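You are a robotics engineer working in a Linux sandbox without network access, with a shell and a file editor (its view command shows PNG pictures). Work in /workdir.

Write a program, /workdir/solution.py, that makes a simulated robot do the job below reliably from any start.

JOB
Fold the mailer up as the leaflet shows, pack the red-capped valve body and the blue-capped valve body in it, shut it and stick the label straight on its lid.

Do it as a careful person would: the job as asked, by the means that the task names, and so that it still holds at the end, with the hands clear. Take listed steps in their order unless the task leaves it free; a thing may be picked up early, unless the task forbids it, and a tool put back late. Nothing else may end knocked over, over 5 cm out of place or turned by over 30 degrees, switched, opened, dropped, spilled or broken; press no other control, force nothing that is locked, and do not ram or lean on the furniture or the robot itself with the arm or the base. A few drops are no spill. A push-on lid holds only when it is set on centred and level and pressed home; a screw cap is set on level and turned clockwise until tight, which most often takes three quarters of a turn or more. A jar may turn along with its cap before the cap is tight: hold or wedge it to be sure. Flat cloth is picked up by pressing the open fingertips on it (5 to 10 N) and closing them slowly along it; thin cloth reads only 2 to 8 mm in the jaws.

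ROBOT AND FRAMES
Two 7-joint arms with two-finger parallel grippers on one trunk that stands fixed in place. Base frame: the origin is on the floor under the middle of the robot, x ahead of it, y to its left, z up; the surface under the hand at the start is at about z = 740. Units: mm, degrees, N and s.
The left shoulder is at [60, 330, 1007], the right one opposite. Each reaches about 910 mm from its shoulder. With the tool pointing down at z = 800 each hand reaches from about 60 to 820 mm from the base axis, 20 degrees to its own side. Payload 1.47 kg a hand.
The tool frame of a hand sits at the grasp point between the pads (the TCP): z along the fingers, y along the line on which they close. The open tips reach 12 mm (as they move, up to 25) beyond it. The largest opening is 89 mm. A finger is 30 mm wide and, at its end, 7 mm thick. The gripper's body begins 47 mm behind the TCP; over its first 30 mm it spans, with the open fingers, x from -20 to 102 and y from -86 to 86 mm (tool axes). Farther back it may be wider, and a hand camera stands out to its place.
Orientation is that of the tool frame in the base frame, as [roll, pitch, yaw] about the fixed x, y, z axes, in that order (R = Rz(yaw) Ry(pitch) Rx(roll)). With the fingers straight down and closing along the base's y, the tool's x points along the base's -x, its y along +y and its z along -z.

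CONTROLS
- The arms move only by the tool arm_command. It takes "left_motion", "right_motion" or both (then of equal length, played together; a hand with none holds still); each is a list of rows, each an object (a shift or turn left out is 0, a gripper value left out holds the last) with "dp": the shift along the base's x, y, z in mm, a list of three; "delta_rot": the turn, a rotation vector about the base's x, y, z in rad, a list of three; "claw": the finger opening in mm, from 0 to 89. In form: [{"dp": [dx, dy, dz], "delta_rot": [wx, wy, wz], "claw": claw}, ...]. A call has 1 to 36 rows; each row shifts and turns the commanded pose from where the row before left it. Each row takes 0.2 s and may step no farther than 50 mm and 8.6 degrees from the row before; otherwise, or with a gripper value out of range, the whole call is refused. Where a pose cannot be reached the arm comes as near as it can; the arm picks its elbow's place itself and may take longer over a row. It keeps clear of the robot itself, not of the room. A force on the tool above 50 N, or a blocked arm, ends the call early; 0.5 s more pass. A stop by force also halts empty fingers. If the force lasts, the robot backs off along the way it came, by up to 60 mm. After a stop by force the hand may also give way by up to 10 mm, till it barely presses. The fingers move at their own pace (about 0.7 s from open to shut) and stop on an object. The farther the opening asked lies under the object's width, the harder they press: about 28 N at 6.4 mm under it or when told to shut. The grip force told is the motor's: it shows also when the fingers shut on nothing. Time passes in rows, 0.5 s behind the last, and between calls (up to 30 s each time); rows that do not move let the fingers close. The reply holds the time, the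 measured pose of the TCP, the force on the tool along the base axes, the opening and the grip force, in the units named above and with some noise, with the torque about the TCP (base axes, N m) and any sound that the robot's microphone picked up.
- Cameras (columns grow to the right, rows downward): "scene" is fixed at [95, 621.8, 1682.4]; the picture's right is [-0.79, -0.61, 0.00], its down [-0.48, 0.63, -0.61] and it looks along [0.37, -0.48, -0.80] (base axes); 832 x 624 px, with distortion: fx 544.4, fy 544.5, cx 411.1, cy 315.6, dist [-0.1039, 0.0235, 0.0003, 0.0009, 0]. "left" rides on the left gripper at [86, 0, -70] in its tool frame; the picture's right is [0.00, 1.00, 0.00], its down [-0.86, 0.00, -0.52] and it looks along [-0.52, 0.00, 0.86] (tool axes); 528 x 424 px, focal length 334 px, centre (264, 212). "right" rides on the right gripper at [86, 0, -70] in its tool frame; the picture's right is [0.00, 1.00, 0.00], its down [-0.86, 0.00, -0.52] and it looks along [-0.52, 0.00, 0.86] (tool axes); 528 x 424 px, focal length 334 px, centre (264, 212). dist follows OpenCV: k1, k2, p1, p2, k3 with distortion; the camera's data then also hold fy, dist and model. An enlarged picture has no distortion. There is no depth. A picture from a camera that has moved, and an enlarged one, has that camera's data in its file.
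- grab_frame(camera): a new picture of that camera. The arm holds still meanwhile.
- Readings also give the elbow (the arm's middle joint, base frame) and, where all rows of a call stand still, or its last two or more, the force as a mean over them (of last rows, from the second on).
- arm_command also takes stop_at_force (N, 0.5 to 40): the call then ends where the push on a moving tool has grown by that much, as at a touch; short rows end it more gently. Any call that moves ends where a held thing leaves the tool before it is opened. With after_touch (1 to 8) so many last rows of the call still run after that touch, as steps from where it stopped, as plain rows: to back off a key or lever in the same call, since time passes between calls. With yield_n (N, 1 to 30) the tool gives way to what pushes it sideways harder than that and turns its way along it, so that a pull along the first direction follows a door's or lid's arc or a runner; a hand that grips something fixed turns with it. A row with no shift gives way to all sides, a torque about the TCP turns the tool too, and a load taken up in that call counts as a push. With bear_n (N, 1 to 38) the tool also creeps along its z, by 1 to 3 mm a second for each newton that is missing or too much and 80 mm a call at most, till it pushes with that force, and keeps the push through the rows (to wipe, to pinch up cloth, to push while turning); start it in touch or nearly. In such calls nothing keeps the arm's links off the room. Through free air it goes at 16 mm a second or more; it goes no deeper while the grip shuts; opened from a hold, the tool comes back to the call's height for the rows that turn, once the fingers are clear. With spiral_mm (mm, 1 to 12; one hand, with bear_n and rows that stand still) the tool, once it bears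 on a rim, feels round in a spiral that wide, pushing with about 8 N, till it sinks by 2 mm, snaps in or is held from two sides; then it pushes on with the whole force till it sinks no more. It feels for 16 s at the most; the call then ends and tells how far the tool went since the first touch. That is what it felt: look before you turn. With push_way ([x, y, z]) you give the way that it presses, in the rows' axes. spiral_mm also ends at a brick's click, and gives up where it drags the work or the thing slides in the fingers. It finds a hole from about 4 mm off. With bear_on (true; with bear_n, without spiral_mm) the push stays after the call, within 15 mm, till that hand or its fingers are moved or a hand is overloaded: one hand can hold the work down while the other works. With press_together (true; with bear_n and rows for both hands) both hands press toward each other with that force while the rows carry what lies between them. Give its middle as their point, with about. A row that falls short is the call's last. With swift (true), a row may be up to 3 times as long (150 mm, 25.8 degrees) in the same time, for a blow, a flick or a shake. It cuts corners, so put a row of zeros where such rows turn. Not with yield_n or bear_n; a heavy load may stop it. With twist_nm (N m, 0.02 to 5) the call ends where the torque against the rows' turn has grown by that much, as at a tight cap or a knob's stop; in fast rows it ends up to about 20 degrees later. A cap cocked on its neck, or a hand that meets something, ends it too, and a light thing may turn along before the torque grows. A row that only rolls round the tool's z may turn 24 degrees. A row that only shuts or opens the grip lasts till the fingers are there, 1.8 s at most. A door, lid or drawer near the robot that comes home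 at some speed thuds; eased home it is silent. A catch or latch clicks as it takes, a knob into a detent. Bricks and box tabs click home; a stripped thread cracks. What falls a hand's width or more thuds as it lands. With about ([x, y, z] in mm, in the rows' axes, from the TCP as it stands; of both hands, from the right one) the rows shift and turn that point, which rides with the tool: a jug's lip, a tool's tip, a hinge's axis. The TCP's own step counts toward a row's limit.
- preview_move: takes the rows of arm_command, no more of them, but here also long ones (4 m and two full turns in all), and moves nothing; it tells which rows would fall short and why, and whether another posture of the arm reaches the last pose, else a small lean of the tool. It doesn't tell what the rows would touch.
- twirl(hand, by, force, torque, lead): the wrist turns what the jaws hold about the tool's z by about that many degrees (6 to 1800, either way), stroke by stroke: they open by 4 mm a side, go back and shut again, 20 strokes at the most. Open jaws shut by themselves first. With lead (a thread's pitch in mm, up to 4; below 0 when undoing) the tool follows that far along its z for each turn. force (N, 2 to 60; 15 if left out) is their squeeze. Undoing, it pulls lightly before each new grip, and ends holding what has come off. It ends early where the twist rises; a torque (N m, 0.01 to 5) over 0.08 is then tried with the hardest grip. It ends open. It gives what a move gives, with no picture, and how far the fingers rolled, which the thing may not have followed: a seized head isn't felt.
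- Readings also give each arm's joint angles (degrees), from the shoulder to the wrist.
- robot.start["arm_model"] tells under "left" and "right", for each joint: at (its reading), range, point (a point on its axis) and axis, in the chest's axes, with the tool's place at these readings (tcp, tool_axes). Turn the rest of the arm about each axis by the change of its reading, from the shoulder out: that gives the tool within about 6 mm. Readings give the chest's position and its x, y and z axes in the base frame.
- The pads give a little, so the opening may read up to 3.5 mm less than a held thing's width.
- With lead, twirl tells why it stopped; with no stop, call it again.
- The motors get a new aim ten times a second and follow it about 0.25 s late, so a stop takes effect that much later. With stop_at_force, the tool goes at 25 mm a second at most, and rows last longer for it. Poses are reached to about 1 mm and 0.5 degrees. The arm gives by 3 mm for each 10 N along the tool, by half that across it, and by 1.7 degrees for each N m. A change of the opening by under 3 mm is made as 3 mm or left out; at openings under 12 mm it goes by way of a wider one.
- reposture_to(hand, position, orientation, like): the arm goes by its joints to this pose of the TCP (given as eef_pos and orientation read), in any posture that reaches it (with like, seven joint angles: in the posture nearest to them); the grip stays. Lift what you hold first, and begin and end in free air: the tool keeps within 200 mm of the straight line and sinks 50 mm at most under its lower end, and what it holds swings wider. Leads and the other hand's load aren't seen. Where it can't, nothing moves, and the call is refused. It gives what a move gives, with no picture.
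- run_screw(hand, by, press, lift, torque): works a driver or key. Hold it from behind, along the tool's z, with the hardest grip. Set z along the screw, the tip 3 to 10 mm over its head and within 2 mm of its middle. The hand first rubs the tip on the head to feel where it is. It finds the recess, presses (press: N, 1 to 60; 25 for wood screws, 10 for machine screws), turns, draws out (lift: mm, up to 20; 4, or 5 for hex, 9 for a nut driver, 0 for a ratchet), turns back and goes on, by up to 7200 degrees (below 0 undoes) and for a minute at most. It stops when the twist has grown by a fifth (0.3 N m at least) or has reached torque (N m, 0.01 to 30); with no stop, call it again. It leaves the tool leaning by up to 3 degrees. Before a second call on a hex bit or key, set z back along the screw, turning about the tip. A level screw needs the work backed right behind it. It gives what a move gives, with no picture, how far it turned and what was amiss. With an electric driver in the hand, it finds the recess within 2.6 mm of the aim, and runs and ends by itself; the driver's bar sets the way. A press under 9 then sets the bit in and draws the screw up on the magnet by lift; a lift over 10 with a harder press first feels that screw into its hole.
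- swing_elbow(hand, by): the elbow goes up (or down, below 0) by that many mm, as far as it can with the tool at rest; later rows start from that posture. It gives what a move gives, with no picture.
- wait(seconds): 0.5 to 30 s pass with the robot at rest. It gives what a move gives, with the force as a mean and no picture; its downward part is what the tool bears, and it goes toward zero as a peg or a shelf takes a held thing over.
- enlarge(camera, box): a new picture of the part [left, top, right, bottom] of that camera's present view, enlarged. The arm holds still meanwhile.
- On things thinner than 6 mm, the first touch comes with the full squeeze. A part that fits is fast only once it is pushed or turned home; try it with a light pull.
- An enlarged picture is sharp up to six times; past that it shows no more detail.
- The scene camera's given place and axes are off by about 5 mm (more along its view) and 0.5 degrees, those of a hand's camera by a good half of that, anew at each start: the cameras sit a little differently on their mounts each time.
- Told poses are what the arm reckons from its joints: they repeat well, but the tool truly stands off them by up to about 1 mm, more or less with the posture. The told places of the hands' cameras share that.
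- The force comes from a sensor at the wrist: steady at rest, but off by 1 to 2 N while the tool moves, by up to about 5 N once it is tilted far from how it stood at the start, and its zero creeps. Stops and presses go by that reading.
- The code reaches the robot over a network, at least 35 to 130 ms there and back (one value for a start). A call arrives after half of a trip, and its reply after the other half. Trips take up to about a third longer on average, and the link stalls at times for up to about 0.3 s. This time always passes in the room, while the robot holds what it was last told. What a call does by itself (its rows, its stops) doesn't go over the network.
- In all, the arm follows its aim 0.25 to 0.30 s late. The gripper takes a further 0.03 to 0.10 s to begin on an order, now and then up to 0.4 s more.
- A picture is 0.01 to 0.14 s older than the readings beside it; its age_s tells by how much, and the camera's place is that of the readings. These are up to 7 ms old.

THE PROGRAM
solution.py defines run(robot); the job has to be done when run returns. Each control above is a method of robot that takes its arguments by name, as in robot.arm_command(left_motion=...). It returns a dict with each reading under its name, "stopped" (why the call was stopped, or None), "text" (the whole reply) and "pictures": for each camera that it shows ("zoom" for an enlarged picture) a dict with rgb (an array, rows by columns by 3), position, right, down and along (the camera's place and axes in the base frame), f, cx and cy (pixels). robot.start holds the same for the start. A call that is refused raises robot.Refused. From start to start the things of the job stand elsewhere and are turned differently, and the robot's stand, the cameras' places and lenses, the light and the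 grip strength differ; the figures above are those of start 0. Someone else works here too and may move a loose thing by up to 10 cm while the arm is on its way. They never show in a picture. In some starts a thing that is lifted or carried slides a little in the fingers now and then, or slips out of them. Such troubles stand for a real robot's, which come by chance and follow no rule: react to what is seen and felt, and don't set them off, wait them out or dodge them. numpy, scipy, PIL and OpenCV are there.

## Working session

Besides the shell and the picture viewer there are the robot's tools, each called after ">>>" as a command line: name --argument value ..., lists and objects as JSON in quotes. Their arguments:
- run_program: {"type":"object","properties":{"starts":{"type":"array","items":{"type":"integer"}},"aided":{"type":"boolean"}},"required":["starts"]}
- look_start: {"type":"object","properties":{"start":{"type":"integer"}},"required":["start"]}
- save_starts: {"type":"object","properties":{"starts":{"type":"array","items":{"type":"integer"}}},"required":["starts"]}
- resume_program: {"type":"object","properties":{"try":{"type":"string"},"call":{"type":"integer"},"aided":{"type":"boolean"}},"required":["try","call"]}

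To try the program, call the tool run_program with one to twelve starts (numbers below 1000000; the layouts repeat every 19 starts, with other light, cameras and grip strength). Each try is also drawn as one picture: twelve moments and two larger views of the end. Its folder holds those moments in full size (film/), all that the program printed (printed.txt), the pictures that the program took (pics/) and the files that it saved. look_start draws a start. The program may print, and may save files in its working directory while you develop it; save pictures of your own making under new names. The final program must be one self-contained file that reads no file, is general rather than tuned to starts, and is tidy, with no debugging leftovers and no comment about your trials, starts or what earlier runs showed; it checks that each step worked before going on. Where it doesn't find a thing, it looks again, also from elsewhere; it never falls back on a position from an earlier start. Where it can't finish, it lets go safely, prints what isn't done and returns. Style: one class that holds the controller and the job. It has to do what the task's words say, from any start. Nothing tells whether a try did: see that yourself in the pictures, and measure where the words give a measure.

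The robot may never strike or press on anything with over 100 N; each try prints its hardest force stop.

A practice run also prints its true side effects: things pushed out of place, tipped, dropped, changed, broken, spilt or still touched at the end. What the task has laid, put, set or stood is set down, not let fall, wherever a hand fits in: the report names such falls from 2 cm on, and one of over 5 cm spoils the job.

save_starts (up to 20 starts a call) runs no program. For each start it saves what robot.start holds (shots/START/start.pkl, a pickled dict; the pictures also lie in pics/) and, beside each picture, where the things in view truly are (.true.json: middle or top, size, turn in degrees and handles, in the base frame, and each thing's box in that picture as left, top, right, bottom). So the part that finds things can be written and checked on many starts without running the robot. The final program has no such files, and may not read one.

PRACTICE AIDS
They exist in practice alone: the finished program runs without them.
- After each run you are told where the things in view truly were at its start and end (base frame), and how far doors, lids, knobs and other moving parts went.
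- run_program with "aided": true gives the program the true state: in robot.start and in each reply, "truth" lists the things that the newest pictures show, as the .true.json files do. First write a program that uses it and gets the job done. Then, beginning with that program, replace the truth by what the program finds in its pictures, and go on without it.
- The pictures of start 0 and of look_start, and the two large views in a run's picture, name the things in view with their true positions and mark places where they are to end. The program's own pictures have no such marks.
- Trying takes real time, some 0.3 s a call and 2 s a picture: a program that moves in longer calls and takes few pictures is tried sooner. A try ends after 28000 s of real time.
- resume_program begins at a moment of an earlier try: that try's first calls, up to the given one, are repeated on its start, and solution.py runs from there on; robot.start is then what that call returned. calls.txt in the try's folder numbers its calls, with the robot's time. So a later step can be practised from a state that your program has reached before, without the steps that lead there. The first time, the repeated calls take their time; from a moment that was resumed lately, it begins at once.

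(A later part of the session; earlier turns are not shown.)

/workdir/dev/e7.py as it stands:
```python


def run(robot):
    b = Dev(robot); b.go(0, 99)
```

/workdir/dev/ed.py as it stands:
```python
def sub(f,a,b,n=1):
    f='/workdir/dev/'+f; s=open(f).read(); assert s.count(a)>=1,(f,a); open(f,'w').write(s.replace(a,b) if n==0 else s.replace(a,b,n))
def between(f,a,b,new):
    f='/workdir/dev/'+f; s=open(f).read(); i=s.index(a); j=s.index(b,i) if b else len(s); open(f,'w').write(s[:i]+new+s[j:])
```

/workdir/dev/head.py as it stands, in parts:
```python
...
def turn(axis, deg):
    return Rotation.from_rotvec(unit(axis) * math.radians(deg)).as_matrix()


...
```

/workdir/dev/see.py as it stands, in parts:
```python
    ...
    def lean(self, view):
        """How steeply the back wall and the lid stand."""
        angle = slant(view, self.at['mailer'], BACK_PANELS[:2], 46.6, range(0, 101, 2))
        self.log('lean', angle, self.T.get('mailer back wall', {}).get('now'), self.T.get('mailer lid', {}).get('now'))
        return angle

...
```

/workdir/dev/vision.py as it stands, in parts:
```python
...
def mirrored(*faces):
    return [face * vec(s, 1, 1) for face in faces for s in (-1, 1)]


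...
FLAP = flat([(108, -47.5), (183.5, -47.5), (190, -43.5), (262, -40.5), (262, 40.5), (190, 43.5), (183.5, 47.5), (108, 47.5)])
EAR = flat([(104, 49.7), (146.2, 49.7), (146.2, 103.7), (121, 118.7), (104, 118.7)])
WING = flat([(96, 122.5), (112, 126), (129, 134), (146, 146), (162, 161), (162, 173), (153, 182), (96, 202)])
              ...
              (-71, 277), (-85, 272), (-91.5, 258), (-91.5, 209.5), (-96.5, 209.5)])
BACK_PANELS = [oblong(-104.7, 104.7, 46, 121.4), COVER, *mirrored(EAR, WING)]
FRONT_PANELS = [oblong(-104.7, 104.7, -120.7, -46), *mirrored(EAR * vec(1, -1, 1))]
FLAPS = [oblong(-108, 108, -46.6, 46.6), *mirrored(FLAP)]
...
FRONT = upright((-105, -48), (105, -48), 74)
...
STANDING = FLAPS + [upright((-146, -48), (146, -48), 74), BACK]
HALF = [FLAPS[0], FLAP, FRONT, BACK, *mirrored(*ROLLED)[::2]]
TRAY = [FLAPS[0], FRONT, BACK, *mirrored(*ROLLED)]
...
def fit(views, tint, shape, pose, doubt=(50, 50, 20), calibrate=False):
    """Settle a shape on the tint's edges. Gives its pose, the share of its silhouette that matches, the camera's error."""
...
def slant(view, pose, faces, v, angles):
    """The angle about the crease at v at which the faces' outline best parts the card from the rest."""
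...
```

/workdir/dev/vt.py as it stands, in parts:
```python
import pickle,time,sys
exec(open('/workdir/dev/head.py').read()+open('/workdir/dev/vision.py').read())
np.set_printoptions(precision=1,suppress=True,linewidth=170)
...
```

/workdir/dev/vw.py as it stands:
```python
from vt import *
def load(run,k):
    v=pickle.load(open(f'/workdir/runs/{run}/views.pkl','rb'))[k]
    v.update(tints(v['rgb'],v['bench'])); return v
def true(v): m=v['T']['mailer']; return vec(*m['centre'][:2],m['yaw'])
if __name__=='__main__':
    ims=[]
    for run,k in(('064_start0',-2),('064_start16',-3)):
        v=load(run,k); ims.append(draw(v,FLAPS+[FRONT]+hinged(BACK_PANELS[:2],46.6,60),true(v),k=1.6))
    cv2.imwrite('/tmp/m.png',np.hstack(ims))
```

View /tmp/m.png

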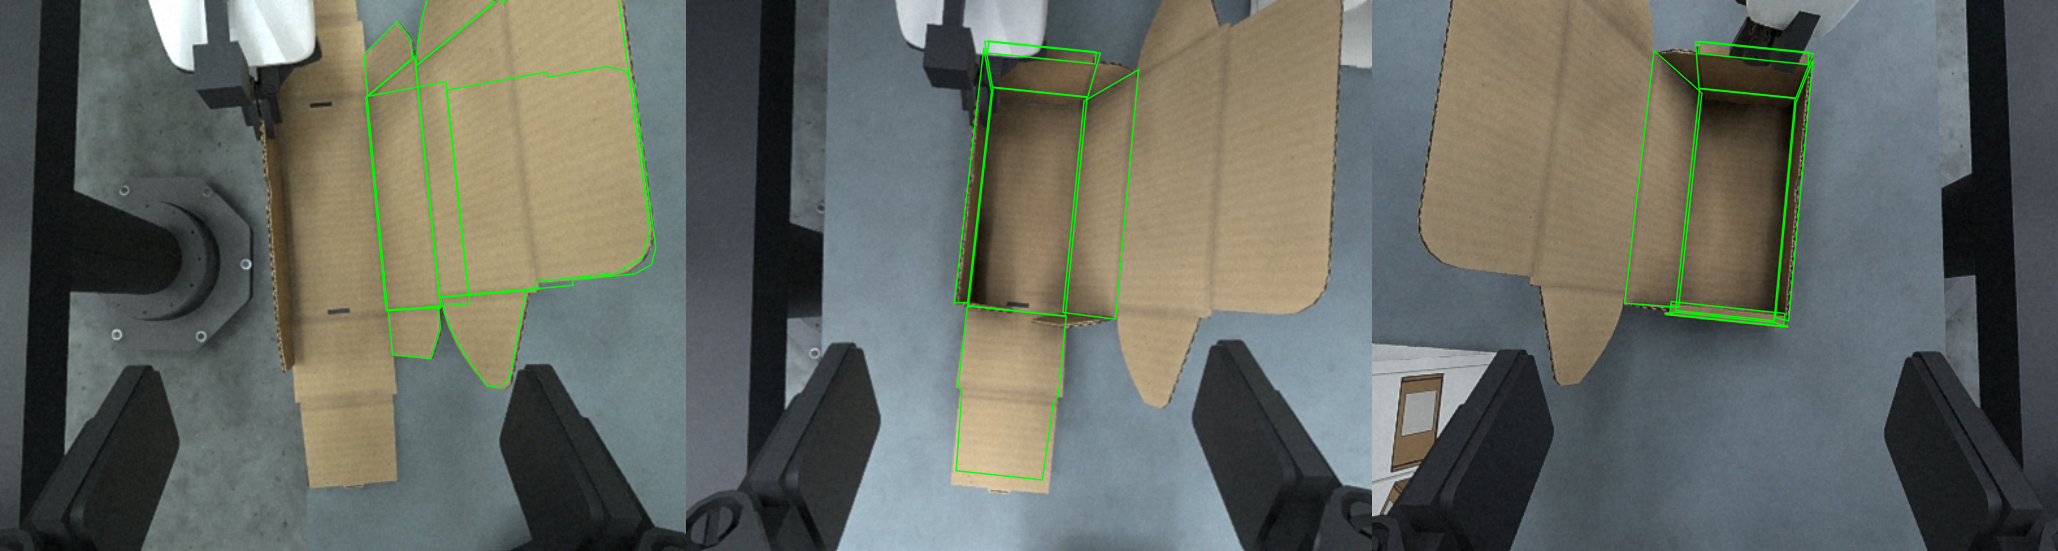

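```bash
cd /workdir/dev; python3 - <<'E'
from ed import *
sub('vision.py',"COVER, *mirrored(EAR, WING)]","COVER, *mirrored(WING, EAR)]")
sub('see.py',"BACK_PANELS[:2]","BACK_PANELS[:4]")
sub('vision.py',"HALF = [FLAPS[0], FLAP, FRONT","HALF = [FLAPS[0], (FLAP - 108 * X) @ turn(Y, 18) + 108 * X, FRONT")
E
cd ..; cat > /tmp/a.py <<'E'
from vw import *
for run in ('065_start0','065_start1','065_start12'):
  V=pickle.load(open(f'runs/{run}/views.pkl','rb'))
  for k,w in enumerate(V):
    if len(w['shape']) in (5,6,7) and 'mailer back wall' in w['T']:
        v=load(run,k); t=true(v); sh={5:STANDING,6:HALF,7:TRAY}[len(w['shape'])]
        p,s,_=fit([v],'card',sh,t+(2,-2,.5)); print(run,k,w['hand'],len(sh),p-t,round(s,2),slant(v,p,BACK_PANELS[:4],46.6,range(0,101,2)),w['T']['mailer back wall']['now'])
E
dev/g /tmp/a.py; dev/b e7.py; grep -n "wait" runs/065_start0/calls.txt | head -30 | tr '\n' ' '
```

```text
065_start0 16 right 5 [-1.6 -0.7  0.4] 0.49 58 60.0
065_start0 17 right 5 [-1.1 -0.9  0.7] 0.47 60 60.4
065_start0 18 right 5 [-1.3 -0.6  0.8] 0.46 58 59.5
065_start0 19 left 5 [-0.4  1.4 -0.6] 0.46 58 59.8
065_start0 20 left 5 [-1.1  0.4 -0.6] 0.46 60 61.1
065_start0 21 left 6 [ 0.2  1.2 -0.2] 0.45 60 61.9
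065_start0 22 right 6 [-0.7 -1.7  0.7] 0.56 60 61.9
065_start0 23 left 7 [0.4 1.8 0. ] 0.5 60 61.9
065_start0 24 left 7 [ 2.  -2.   0.5] 0.0 0 61.9
065_start0 25 left 7 [ 2.  -2.   0.5] 0.0 0 61.9
065_start1 16 right 5 [-0.9  0.7 -0.1] 0.46 58 60.1
065_start12 19 right 5 [-0.7 -1.3  0.4] 0.47 58 59.3
065_start12 20 right 5 [-0.5 -1.5 -0.2] 0.48 58 59.4
065_start12 21 right 5 [ 0.1 -0.5  0.2] 0.46 60 61.9
065_start12 22 left 5 [0.6 0.  0.4] 0.46 62 62.0
065_start12 23 left 5 [ 0.7 -0.6  0.3] 0.46 60 61.7
065_start12 24 left 6 [0.  0.8 0.4] 0.47 62 62.2
065_start12 25 right 6 [ 0.8 -1.9 -0.4] 0.55 62 62.2
065_start12 26 left 7 [ 0.2  1.4 -0.1] 0.51 62 62.2
065_start12 27 left 7 [ 2.  -2.   0.5] 0.0 0 62.2
065_start12 28 left 7 [ 2.  -2.   0.5] 0.0 0 62.2
1:1 1.1 s wait 32:32 44.7 s wait 51:51 76.2 s wait 63:63 93.2 s wait 67:67 104.1 s wait 74:74 115.3 s wait 97:97 152.9 s wait 106:106 165.8 s wait 123:123 193.3 s wait 126:126 196.6 s wait 153:153 238.6 s wait 156:156 242.0 s wait 168:168 264.3 s wait 184:184 285.9 s wait 207:207 327.2 s wait 223:223 349.8 s wait 
```

>>> run_program --starts '[0,1,3]' --aided true

```text
start 0: the program ran to its end; ended at 662 s after 412 calls; force stops 0; side effects: none; picture: runs/066_start0/film.png
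truly, at the start (base frame, mm): mailer middle [433.0, -18.0, 741.0], turned -91.0 degrees; red-capped valve body middle [501.0, 235.0, 767.0], turned 120.0 degrees; mailer inside top [437.0, -18.0, 743.0], turned -91.0 degrees; blue-capped valve body middle [385.0, 436.0, 767.0], turned 178.0 degrees; label middle [450.0, -371.0, 815.0], turned -93.0 degrees; mailer left inner wall middle [438.0, 209.0, 741.0], turned to -0.0 degrees (shut 90.0, open 0.0); mailer left wall top middle [437.0, 169.0, 741.0], turned to -0.0 degrees (shut 90.0, open 0.0); mailer right outer wall middle [429.0, -164.0, 741.0], turned to -0.0 degrees (shut 90.0, open 0.0); mailer left outer wall middle [436.0, 128.0, 741.0], turned to -0.0 degrees (shut 90.0, open 0.0); mailer right back ear middle [512.0, -145.0, 741.0], turned to 0.0 degrees (shut 90.0, open 0.0); mailer right wall top middle [428.0, -204.0, 741.0], turned to 0.0 degrees (shut 90.0, open 0.0); mailer left front ear middle [353.0, 110.0, 741.0], turned to -0.0 degrees (shut 90.0, open 0.0); mailer right front ear middle [347.0, -141.0, 741.0], turned to -0.0 degrees (shut 90.0, open 0.0); mailer right inner wall middle [427.0, -244.0, 741.0], turned to 0.0 degrees (shut 90.0, open 0.0); mailer left back ear middle [518.0, 106.0, 741.0], turned to 0.0 degrees (shut 90.0, open 0.0); mailer back wall middle [517.0, -20.0, 741.0], turned to -0.0 degrees (shut 90.0, open 0.0)
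truly, at the end (base frame, mm): mailer middle [459.0, 37.0, 741.0], turned -89.0 degrees; label middle [458.0, 17.0, 816.0], turned -87.0 degrees; mailer left wall top middle [458.0, 142.0, 817.0], turned to 82.8 degrees (shut 90.0, open 0.0); label feeder middle [498.0, -374.0, 777.0], turned -93.0 degrees; mailer left lid wing middle [461.0, 133.0, 788.0], turned to 91.0 degrees (shut 90.0, open 0.0); mailer left outer wall middle [458.0, 145.0, 779.0], turned to 89.7 degrees (shut 90.0, open 0.0); mailer left inner wall middle [458.0, 138.0, 781.0], turned to 96.6 degrees (shut 90.0, open 0.0); mailer right wall top middle [461.0, -68.0, 817.0], turned to 82.5 degrees (shut 90.0, open 0.0); mailer lid middle [459.0, 37.0, 815.0], turned to 91.5 degrees (shut 90.0, open 0.0); mailer right outer wall middle [461.0, -72.0, 779.0], turned to 89.7 degrees (shut 90.0, open 0.0); mailer right inner wall middle [460.0, -65.0, 781.0], turned to 96.9 degrees (shut 90.0, open 0.0); mailer tuck flap middle [415.0, 36.0, 778.0], turned to 88.2 degrees (shut 90.0, open 0.0); mailer front wall middle [412.0, 36.0, 779.0], turned to 89.3 degrees (shut 90.0, open 0.0); mailer back wall middle [505.0, 37.0, 779.0], turned to 91.0 degrees (shut 90.0, open 0.0); leaflet middle [762.0, 386.0, 873.0], turned -94.0 degrees
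truly, parts that move: mailer left inner wall turns from 90 (shut) to 0 (open) degrees: -0 at the start, -0 to 109.7 on the way, 96.6 at the end; mailer left wall top turns from 90 (shut) to 0 (open) degrees: -0 at the start, -0 to 100.6 on the way, 82.8 at the end; mailer right outer wall turns from 90 (shut) to 0 (open) degrees: -0 at the start, -0.1 to 90.4 on the way, 89.7 at the end; mailer left outer wall turns from 90 (shut) to 0 (open) degrees: -0 at the start, -0.1 to 90.4 on the way, 89.7 at the end; mailer right back ear turns from 90 (shut) to 0 (open) degrees: 0 at the start, 0 to 132.2 on the way, 89.4 at the end; mailer right wall top turns from 90 (shut) to 0 (open) degrees: 0 at the start, 0 to 100.5 on the way, 82.5 at the end; mailer left front ear turns from 90 (shut) to 0 (open) degrees: -0 at the start, -0 to 149.9 on the way, 89.4 at the end; mailer right front ear turns from 90 (shut) to 0 (open) degrees: -0 at the start, -0 to 149.6 on the way, 89.4 at the end

start 1: the program ran to its end; ended at 701 s after 411 calls; force stops 0; side effects: none; picture: runs/066_start1/film.png
truly, at the start (base frame, mm): mailer middle [512.0, -7.0, 741.0], turned -84.0 degrees; red-capped valve body middle [693.0, 255.0, 767.0], turned 63.0 degrees; mailer inside top [516.0, -7.0, 743.0], turned -84.0 degrees; blue-capped valve body middle [667.0, 352.0, 767.0], turned 175.0 degrees; label middle [636.0, -392.0, 815.0], turned -66.0 degrees; mailer left inner wall middle [489.0, 218.0, 741.0], turned to 0.0 degrees (shut 90.0, open 0.0); mailer left wall top middle [493.0, 179.0, 741.0], turned to 0.0 degrees (shut 90.0, open 0.0); mailer left outer wall middle [497.0, 138.0, 741.0], turned to -0.0 degrees (shut 90.0, open 0.0); mailer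 left front ear middle [417.0, 109.0, 741.0], turned to -0.0 degrees (shut 90.0, open 0.0); mailer left back ear middle [581.0, 126.0, 741.0], turned to 0.0 degrees (shut 90.0, open 0.0); mailer right front ear middle [442.0, -140.0, 741.0], turned to -0.0 degrees (shut 90.0, open 0.0); mailer right wall top middle [530.0, -193.0, 741.0], turned to 0.0 degrees (shut 90.0, open 0.0); mailer right outer wall middle [526.0, -152.0, 741.0], turned to -0.0 degrees (shut 90.0, open 0.0); mailer right inner wall middle [534.0, -233.0, 741.0], turned to 0.0 degrees (shut 90.0, open 0.0); mailer left lid wing middle [663.0, 132.0, 741.0], turned to 0.0 degrees (shut 90.0, open 0.0); mailer front wall middle [428.0, -15.0, 741.0], turned to -0.0 degrees (shut 90.0, open 0.0)
truly, at the end (base frame, mm): mailer middle [493.0, 84.0, 741.0], turned -88.0 degrees; label middle [493.0, 67.0, 817.0], turned -88.0 degrees; mailer left wall top middle [490.0, 189.0, 817.0], turned to 82.9 degrees (shut 90.0, open 0.0); mailer left lid wing middle [493.0, 181.0, 788.0], turned to 90.7 degrees (shut 90.0, open 0.0); mailer left outer wall middle [490.0, 193.0, 779.0], turned to 89.7 degrees (shut 90.0, open 0.0); mailer left inner wall middle [490.0, 186.0, 781.0], turned to 96.5 degrees (shut 90.0, open 0.0); mailer lid middle [493.0, 84.0, 815.0], turned to 91.5 degrees (shut 90.0, open 0.0); mailer front wall middle [446.0, 83.0, 779.0], turned to 89.3 degrees (shut 90.0, open 0.0); mailer tuck flap middle [449.0, 83.0, 778.0], turned to 88.2 degrees (shut 90.0, open 0.0); mailer back wall middle [539.0, 85.0, 779.0], turned to 91.0 degrees (shut 90.0, open 0.0); mailer right wall top middle [496.0, -21.0, 817.0], turned to 82.6 degrees (shut 90.0, open 0.0); mailer right outer wall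 middle [496.0, -24.0, 779.0], turned to 89.7 degrees (shut 90.0, open 0.0); mailer right lid wing middle [499.0, -12.0, 788.0], turned to 91.0 degrees (shut 90.0, open 0.0); mailer right inner wall middle [496.0, -17.0, 781.0], turned to 96.8 degrees (shut 90.0, open 0.0)
truly, parts that move: mailer left inner wall turns from 90 (shut) to 0 (open) degrees: 0 at the start, 0 to 109.5 on the way, 96.5 at the end; mailer left wall top turns from 90 (shut) to 0 (open) degrees: 0 at the start, 0 to 100.5 on the way, 82.9 at the end; mailer left outer wall turns from 90 (shut) to 0 (open) degrees: -0 at the start, -0.1 to 90.5 on the way, 89.7 at the end; mailer left front ear turns from 90 (shut) to 0 (open) degrees: -0 at the start, -0 to 148.8 on the way, 89.4 at the end; mailer left back ear turns from 90 (shut) to 0 (open) degrees: 0 at the start, 0 to 135.8 on the way, 89.4 at the end; mailer right front ear turns from 90 (shut) to 0 (open) degrees: -0 at the start, -0 to 147.2 on the way, 89.4 at the end; mailer right wall top turns from 90 (shut) to 0 (open) degrees: 0 at the start, -0.1 to 100.3 on the way, 82.6 at the end; mailer right outer wall turns from 90 (shut) to 0 (open) degrees: -0 at the start, -0.1 to 90.4 on the way, 89.7 at the end

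start 3: the program ran to its end; ended at 517 s after 316 calls; force stops 0; side effects: fo box front is still touched; fo box left dust is still touched; picture: runs/066_start3/film.png
truly, at the start (base frame, mm): mailer middle [357.0, 75.0, 741.0], turned -110.0 degrees; red-capped valve body middle [298.0, 304.0, 767.0], turned -41.0 degrees; mailer inside top [361.0, 73.0, 743.0], turned -110.0 degrees; blue-capped valve body middle [402.0, 527.0, 767.0], turned -66.0 degrees; label middle [441.0, -243.0, 815.0], turned -108.0 degrees; mailer lid middle [514.0, 18.0, 741.0], turned to -0.0 degrees (shut 90.0, open 0.0); mailer right lid wing middle [469.0, -98.0, 741.0], turned to 0.0 degrees (shut 90.0, open 0.0); mailer back wall middle [437.0, 46.0, 741.0], turned to -0.0 degrees (shut 90.0, open 0.0); mailer right back ear middle [392.0, -71.0, 741.0], turned to 0.0 degrees (shut 90.0, open 0.0); mailer tuck flap middle [588.0, -10.0, 741.0], turned to -0.0 degrees (shut 90.0, open 0.0); mailer right outer wall middle [307.0, -62.0, 741.0], turned to -0.0 degrees (shut 90.0, open 0.0); leaflet middle [695.0, 448.0, 873.0], turned -94.0 degrees; mailer right wall top middle [293.0, -101.0, 741.0], turned to 0.0 degrees (shut 90.0, open 0.0); mailer left lid wing middle [555.0, 135.0, 741.0], turned to 0.0 degrees (shut 90.0, open 0.0); mailer left back ear middle [478.0, 164.0, 741.0], turned to 0.0 degrees (shut 90.0, open 0.0); label feeder middle [487.0, -257.0, 777.0], turned -108.0 degrees
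truly, at the end (base frame, mm): mailer middle [379.0, 99.0, 741.0], turned -72.0 degrees; red-capped valve body middle [395.0, 60.0, 770.0], turned -72.0 degrees; mailer inside top [383.0, 101.0, 743.0], turned -72.0 degrees; blue-capped valve body middle [369.0, 143.0, 770.0], turned -73.0 degrees; mailer right front ear middle [387.0, -9.0, 777.0], turned to 89.4 degrees (shut 90.0, open 0.0); mailer right wall top middle [411.0, -1.0, 817.0], turned to 81.5 degrees (shut 90.0, open 0.0); mailer right inner wall middle [410.0, 3.0, 781.0], turned to 97.9 degrees (shut 90.0, open 0.0); mailer right outer wall middle [413.0, -4.0, 779.0], turned to 89.7 degrees (shut 90.0, open 0.0); mailer left lid wing middle [368.0, 195.0, 859.0], turned to 94.9 degrees (shut 90.0, open 0.0); mailer front wall middle [335.0, 85.0, 779.0], turned to 90.3 degrees (shut 90.0, open 0.0); mailer left wall top middle [347.0, 200.0, 817.0], turned to 81.9 degrees (shut 90.0, open 0.0); mailer right lid wing middle [460.0, -5.0, 860.0], turned to 0.1 degrees (shut 90.0, open 0.0); mailer left inner wall middle [348.0, 196.0, 781.0], turned to 97.5 degrees (shut 90.0, open 0.0); mailer back wall middle [424.0, 114.0, 779.0], turned to 89.8 degrees (shut 90.0, open 0.0); mailer left outer wall middle [346.0, 203.0, 779.0], turned to 89.7 degrees (shut 90.0, open 0.0); mailer lid middle [422.0, 113.0, 861.0], turned to 2.1 degrees (shut 90.0, open 0.0)
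truly, parts that move: mailer lid turns from 90 (shut) to 0 (open) degrees: -0 at the start, -2.2 to 8.6 on the way, 2.1 at the end; mailer right lid wing turns from 90 (shut) to 0 (open) degrees: 0 at the start, 0 to 0.1 on the way, 0.1 at the end; mailer back wall turns from 90 (shut) to 0 (open) degrees: -0 at the start, -0 to 126.3 on the way, 89.8 at the end; mailer right back ear turns from 90 (shut) to 0 (open) degrees: 0 at the start, 0 to 133.8 on the way, 89.4 at the end; mailer tuck flap turns from 90 (shut) to 0 (open) degrees: -0 at the start, -0 to 95.8 on the way, 52.5 at the end; mailer right outer wall turns from 90 (shut) to 0 (open) degrees: -0 at the start, -0.2 to 90 on the way, 89.7 at the end; mailer right wall top turns from 90 (shut) to 0 (open) degrees: 0 at the start, 0 to 99.7 on the way, 81.5 at the end; mailer left lid wing turns from 90 (shut) to 0 (open) degrees: 0 at the start, 0 to 157.9 on the way, 94.9 at the end
TROUBLE folding the right wing an arm does not reach
```

```bash
cd /workdir; N=14 dev/pp 'TROUB|RETRY|reach,|stopped|REFUS|travel' 150
```

```text
== 066_start0
237 stopped in row 9 (left hand): the held thing left the tool; the commanded pose is now the measured one
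== 066_start1
94 stopped in row 3 (right hand): the held thing left the tool; the commanded pose is now the measured one
641 travel right 2 [-47.2 30.6 6.3 86. 66.6 101.6 -30.6]
== 066_start3
507 travel left -2 [9. -62.2 -6.2 158.1 35.1 69.1 104.9]
516 left hand out of reach, approached as far as the arm can: row 1 (row 1: the arm would meet the robot's body; short by 18.0 mm and
516 TROUBLE folding the right wing RuntimeError('an arm does not reach')
```

```bash
cd /workdir; dev/ps 0 7 13 | grep -v " wing \| lid r\|^[0-9]* [0-9]" ; echo; dev/ps 3 9 11 | grep "place\|route\|match\|pinch\|TROUB\|reach"; dev/pp 'place|route' 100 1
```

```text
358 #### 7 packing the red valve
369 match [431.3 41.1 -96.1] 0.61 was [431.3 37.3 -96. ] true [431. 39. -96.]
375 spot red valve [531.2 411.8 119.8] 0.67 true [532. 411.2 120. ]
377 spot red valve [531.2 410.1 119.6] 0.47 true [532. 411.2 120. ]
380 red valve l [-377.4 60. 33.6] F [0.1 -0.4 -0.1] w 30.8
388 put l [43.5 -7.8 37. ] F [0.2 0. -1.9] w 30.8
390 spot red valve [421. 1.9 84.3] 0.56 true [420.6 -0.8 84. ]
390 packed [40.1 -6. -740. ] -0.4317685329458527
392 #### 8 packing the blue valve
399 match [431.1 41. -96.2] 0.62 was [431.3 41.1 -96.1] true [431. 39. -96.]
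404 spot blue valve [384.1 425. -182.1] 0.87 true [384.6 424.5 178. ]
405 spot blue valve [384.4 423.1 -182.4] 0.63 true [384.6 424.5 178. ]
408 blue valve l [-374.8 -88. 33.8] F [-0. 0.2 0.2] w 30.8
415 put l [-43.1 -8.3 36.7] F [0.2 0. -2.3] w 30.8
417 spot blue valve [431.1 84.9 83.8] 0.82 true [429.6 84.2 84. ]
417 packed [-43.6 -4.7 -740. ] 0.03374767947664736
418 #### 9 creasing the tuck flap
425 match [431.2 37.6 -95.7] 0.63 was [431.1 41. -96.2] true [431. 39. -96.]
425 place tuck [422.5 43.3 -92. ] room 43.0
434 pinch r [47.7 -46.8 54.8] F [0.7 -1.1 -0.3] w 2.9
440 match [423. 46.3 -92.5] 0.47 was [422.5 43.3 -92. ] true [423. 45. -93.]
440 grip off [3.4 0.1 0. ]
440 lean 60 62.0 -0.1
450 pinch l [-48.1 139.4 162.7] F [-0.1 -1.6 1.1] w 2.9
455 l [-47.8 105.9 153.9] F [-1. -4.3 -4.6] w 3.3
455 tuck 425,44,742/-93/0 bw=60 fw=89 lwt=80 l=4 riw=99 rwt=80 tf=96
462 l [-48.9 6.8 178.6] F [-3.8 0.1 -5.5] w 2.9
462 r [51.4 -47.2 54.8] F [1.7 -2.9 -0.2] w 3.3
462 latched 423,45,743/-92/2 bw=91 fw=91 lwt=81 l=8 riw=99 rwt=81 tf=48
465 sprung 423,45,741/-92/0 bw=91 fw=90 lwt=81 l=1 riw=99 rwt=81 tf=52
466 #### 10 folding the left wing
474 match [414.7 41.3 -76.1] 0.31 was [413. 41.2 -76.7] true [414. 40. -77.]
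474 grip off [2.6 -2.3 0. ]
483 l [-128. 71.8 120.7] F [-1.6 -0.1 -0.2] w 59.6
485 l [-111.5 32.1 120.4] F [-1.9 -0.5 0.5] w 56.8
487 l [-54.8 27.1 120.3] F [-2.9 -1.6 -1.8] w 50.4
493 l [-55. 36.9 120.5] F [-1.9 -1.8 -1.6] w 22.0
493 squeezed 412,41,741/-76/0 fw=90 liw=98 llw=156 lwt=82 l=-2 riw=98 rwt=81 tf=52
500 #### 11 folding the right wing
502 match [412.2 41.2 -76.3] 0.32 was [414.7 41.3 -76.1] true [412. 40. -76.]
513 pinch l [-48.1 -46.5 55. ] F [-1. -0.5 -1. ] w 3.3
524 match [400.6 39.7 -91.4] 0.34 was [400. 42.4 -92. ] true [400. 41. -92.]
524 grip off [-3.2 0. 0. ]
533 r [128.2 72.2 120.4] F [1.3 -0.5 0.9] w 59.6
535 r [112.1 31.8 119.7] F [2.2 0.4 0.6] w 56.8
536 r [54.6 27.3 120.5] F [1.7 -1. 0.8] w 49.5
542 r [54.7 36.9 120.3] F [1. -0.9 1. ] w 22.4
542 squeezed 400,40,741/-92/0 bw=90 fw=90 liw=97 llw=106 lwt=82 l=-1 riw=97 rlw=156 rwt=82 tf=52
549 #### 12 shutting the lid
550 place label [460. 36. -88.] room 107.0
555 match [459.6 35.6 -88.7] 0.32 was [460. 36. -88.] true [459. 37. -89.]
555 grip off [-3. -0.5 0. ]
563 match [459.3 35.3 -88.7] 0.46 was [459.6 35.6 -88.7] true [459. 37. -89.]
568 over 459,37,741/-89/0 bw=89 fw=90 liw=97 llw=91 lwt=82 l=-1 riw=97 rlw=91 tf=52
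570 r [0. 32.5 170.9] F [0.2 -1.2 2.6] w 47.3
578 in r [-0.5 -23.6 103.5] F [-0.5 0. 3.7] w 39.2
584 home r [-0.1 -44.8 72.3] F [2. 1.9 8.4] w 63.1
593 shut 459,37,741/-89/0 bw=91 fw=89 liw=97 llw=91 lwt=83 l=92 riw=97 rwt=82 tf=88
594 #### 13 sticking the label on
598 spot label [448.9 -371.9 -93.1] 1.0 true [450. -371. -93.]
603 match [457.1 38.3 -89.5] 0.94 was [459.3 35.3 -88.7] true [459. 37. -89.]
603 slew 60
611 r [436.2 -41.5 78.2] F [-0.6 -1.4 8.1] w 0.9
618 match [457.3 38.6 -89.6] 0.87 was [457.1 38.3 -89.5] true [459. 37. -89.]
618 label [460. 25. -91.8] 0.63 true [459. 21. -88.]
619 match [457.4 38.7 -89.6] 0.85 was [457.3 38.6 -89.6] true [459. 37. -89.]
619 label [458.1 22.2 -89.2] 0.65 true [457. 18. -86.]
621 r [47.8 -27.2 92.1] F [-0. -0.2 -0.4] w 0.4
621 true [457. 18. -86.]
633 l [-3.5 6.9 78.9] F [-1.7 -1.1 7.8] w 0.0
644 l [21.7 1. 76.1] F [-2.4 -3. 8.5] w 0.0
648 l [51.4 1.6 75.9] F [-1.1 -1.8 7.6] w 0.0
652 l [-16.4 1.8 76.1] F [-0.4 -2. 7.4] w 0.0
660 match [457.5 38.2 -89.5] 0.96 was [457.4 38.7 -89.6] true [459. 37. -89.]
660 label [457.4 19. -87.8] 1.0 true [458. 17. -87.]
660 label off [19.2 -0.3 0. ] 1.6841122419524908

428 match [431.5 157.5 -83.4] 0.62 was [430.9 159.9 -82.9] true [431. 159. -83.]
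428 place tuck [400. 136.7 -86. ] room 21.0
438 pinch r [48.2 -47.1 55.1] F [-0.3 -0.2 3.3] w 2.7
443 match [400.2 139.2 -85.6] 0.46 was [400. 136.7 -86. ] true [400. 138. -86.]
454 pinch l [-48.3 144.9 159. ] F [0.7 -0.7 0.1] w 2.7
473 place left wing [380. 100. -72.] room 27.0
479 match [380.5 100.3 -72.4] 0.31 was [380. 100. -72.] true [380. 100. -73.]
507 match [380. 100.1 -71.9] 0.33 was [380.5 100.3 -72.4] true [379. 99. -72.]
507 place right wing [400. 160. -92.] room 41.0
516 left hand out of reach, approached as far as the arm can: row 1 (row 1: the arm would meet the robot's body; short by 18.
516 TROUBLE folding the right wing RuntimeError('an arm does not reach')
== 066_start1
48 place back wall [450. -12. -85.] room 72.0
48 place sides [489.1 -8.6 -87. ] room 41.0
129 place back wall [450. -12. -85.] room 40.0
181 place sides [489.1 -8.6 -87. ] room 41.0
215 place sides [490.2 -7.8 -86.8] room 42.0
262 place sides [491.3 -7.4 -86.6] room 42.0
314 place sides [491.4 -6.3 -86.4] room 42.0
447 place tuck [491.8 -8.4 -86.5] room 51.0
492 place left wing [526.2 -4.7 -68. ] room 58.0
532 place right wing [490. 88.2 -101. ] room 21.0
588 place label [494.3 84. -88. ] room 62.0
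```

View /workdir/runs/066_start1/film.png

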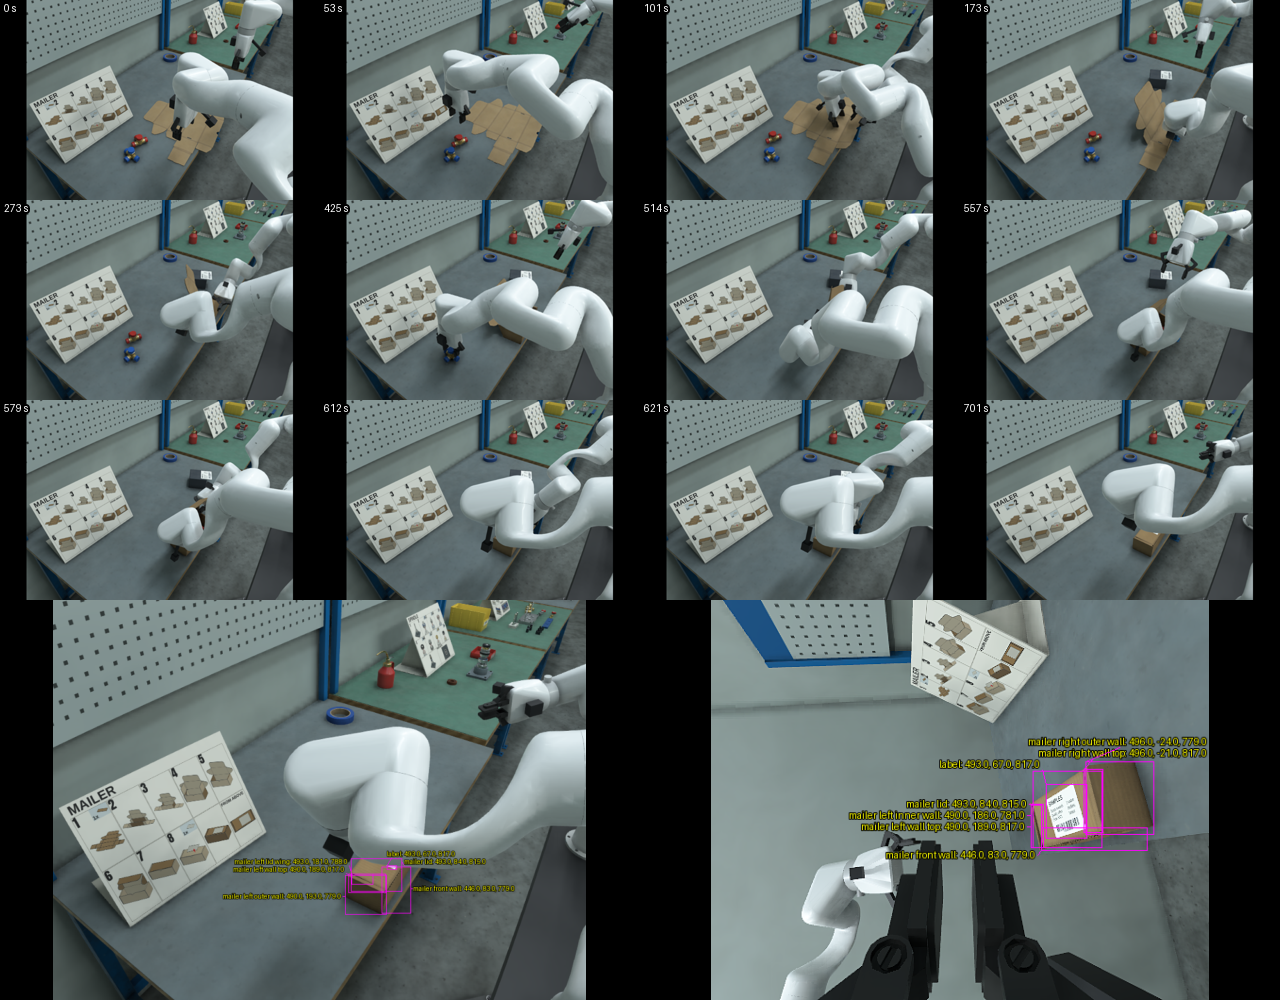

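```bash
cd /workdir && ls && ls dev && wc -l dev/*.py && cat dev/b && cat dev/head.py dev/const.py dev/e7.py
```

```text
__pycache__
dev
pics
runs
shots
solution.py
start0
arms.py
b
base.py
const.py
core.py
devtail.py
e1.py
e2.py
e3.py
e4.py
e5.py
e6.py
e7.py
ed.py
fold.py
fold_old.py
g
geo.py
head.py
ikx.py
label.py
lay.py
lid.py
lid_old.py
mk
mock.py
mont.py
off.py
p
pp
ps
rec.py
scan.py
see.py
u.py
v1
vision.py
vt.py
vw.py
   229 dev/arms.py
    77 dev/base.py
     3 dev/const.py
   247 dev/core.py
    95 dev/devtail.py
    25 dev/e1.py
    14 dev/e2.py
     9 dev/e3.py
    32 dev/e4.py
     8 dev/e5.py
    17 dev/e6.py
     4 dev/e7.py
     4 dev/ed.py
   269 dev/fold.py
   231 dev/fold_old.py
    69 dev/geo.py
    53 dev/head.py
    16 dev/ikx.py
    75 dev/label.py
    26 dev/lay.py
    89 dev/lid.py
   151 dev/lid_old.py
    36 dev/mock.py
    11 dev/mont.py
    17 dev/off.py
    57 dev/rec.py
     9 dev/scan.py
   233 dev/see.py
    29 dev/u.py
   214 dev/vision.py
    13 dev/vt.py
    10 dev/vw.py
  2372 total
#!/bin/bash
cd /workdir; dev/mk head.py vision.py arms.py see.py fold.py lid.py label.py devtail.py const.py $1; python3 -m pyflakes solution.py 2>/dev/null
import math
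import re

import cv2
import numpy as np
from scipy.ndimage import map_coordinates
from scipy.spatial.transform import Rotation

HANDS = ('left', 'right')
SIDE = {'left': -1, 'right': 1}
OTHER = {'left': 'right', 'right': 'left'}
OPEN = 89.0
TABLE = 740.0
STILL = (None, None, None)
Trouble = RuntimeError


def vec(*a):
    return np.array(a, float)


def unit(v):
    return np.asarray(v, float) / np.linalg.norm(v)


def sin(deg):
    return math.sin(math.radians(deg))


def cos(deg):
    return math.cos(math.radians(deg))


def turn(axis, deg):
    return Rotation.from_rotvec(unit(axis) * math.radians(deg)).as_matrix()


def frame(z, x):
    """Tool axes with the fingers along z and the camera on the side of x."""
    z = unit(z)
    x = unit(np.asarray(x, float) - z * np.dot(z, x))
    return np.column_stack([x, np.cross(z, x), z])


def reach(width):
    """How far the fingertips stand beyond the TCP at this opening."""
    return math.sqrt(55 ** 2 - (width / 2 - 9) ** 2) - 29.9


X, Y, Z = np.eye(3)
EYE, SIGHT = vec(86, 0, -70), vec(-sin(31.1), 0, cos(31.1))



ARM={'left': {'at': [37.41, -23.13, -16.28, 126.45, -6.54, 75.97, -156.02], 'range': [[-175.0, 175.0], [-116.0, 118.0], [-175.0, 175.0], [-3.0, 181.0], [-175.0, 175.0], [-95.0, 178.0], [-175.0, 175.0]], 'point': [[60.0, 330.0, 0.0], [60.0, 330.0, 0.0], [-31.4, 399.9, 269.4], [14.3, 383.5, 289.2], [338.6, 248.9, 280.7], [338.6, 248.9, 280.7], [408.0, 218.1, 183.6]], 'axis': [[0.0, 0.0, -1.0], [0.6076, 0.7943, 0.0], [0.312, -0.2387, -0.9196], [0.3784, 0.9191, -0.1101], [-0.8864, 0.3941, 0.2431], [0.4063, 0.9137, 0.0003], [0.0005, -0.0006, 1.0]], 'slides': [False, False, False, False, False, False, False], 'tcp': [407.9, 218.2, 33.8], 'tool_axes': [[-1.0, 0.0, 0.0005], [0.0, 1.0, 0.0006], [-0.0005, 0.0006, -1.0]]},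 'right': {'at': [55.78, -10.9, -26.2, 113.11, -5.0, 76.81, -148.81], 'range': [[-175.0, 175.0], [-116.0, 118.0], [-175.0, 175.0], [-3.0, 181.0], [-175.0, 175.0], [-95.0, 178.0], [-175.0, 175.0]], 'point': [[60.0, -330.0, 0.0], [60.0, -330.0, 0.0], [28.8, -375.8, 287.7], [74.0, -350.6, 296.6], [378.0, -174.8, 293.2], [378.0, -174.8, 293.2], [443.0, -135.7, 196.1]], 'axis': [[0.0, 0.0, 1.0], [-0.8269, 0.5623, 0.0], [-0.1064, -0.1564, 0.982], [-0.4982, 0.863, 0.0835], [0.8332, 0.5032, -0.2293], [-0.5172, 0.8558, -0.0014], [-0.0003, -0.0018, -1.0]], 'slides': [False, False, False, False, False, False, False], 'tcp': [443.0, -135.9, 46.4], 'tool_axes': [[-1.0, 0.0008, 0.0003], [0.0008, 1.0, -0.0018], [-0.0003, -0.0018, -1.0]]}}
SCENE={'position': [95.0, 621.8, 1682.4], 'right': [-0.7938, -0.6082, 0.0], 'down': [-0.4839, 0.6315, -0.6058], 'along': [0.3685, -0.4809, -0.7956], 'f': 544.4, 'cx': 411.1, 'cy': 315.6, 'fy': 544.5, 'dist': [-0.1039, 0.0235, 0.0003, 0.0009, 0.0], 'model': 'radial', 'age_s': 0.118}


def run(robot):
    b = Dev(robot); b.go(0, 99)
```

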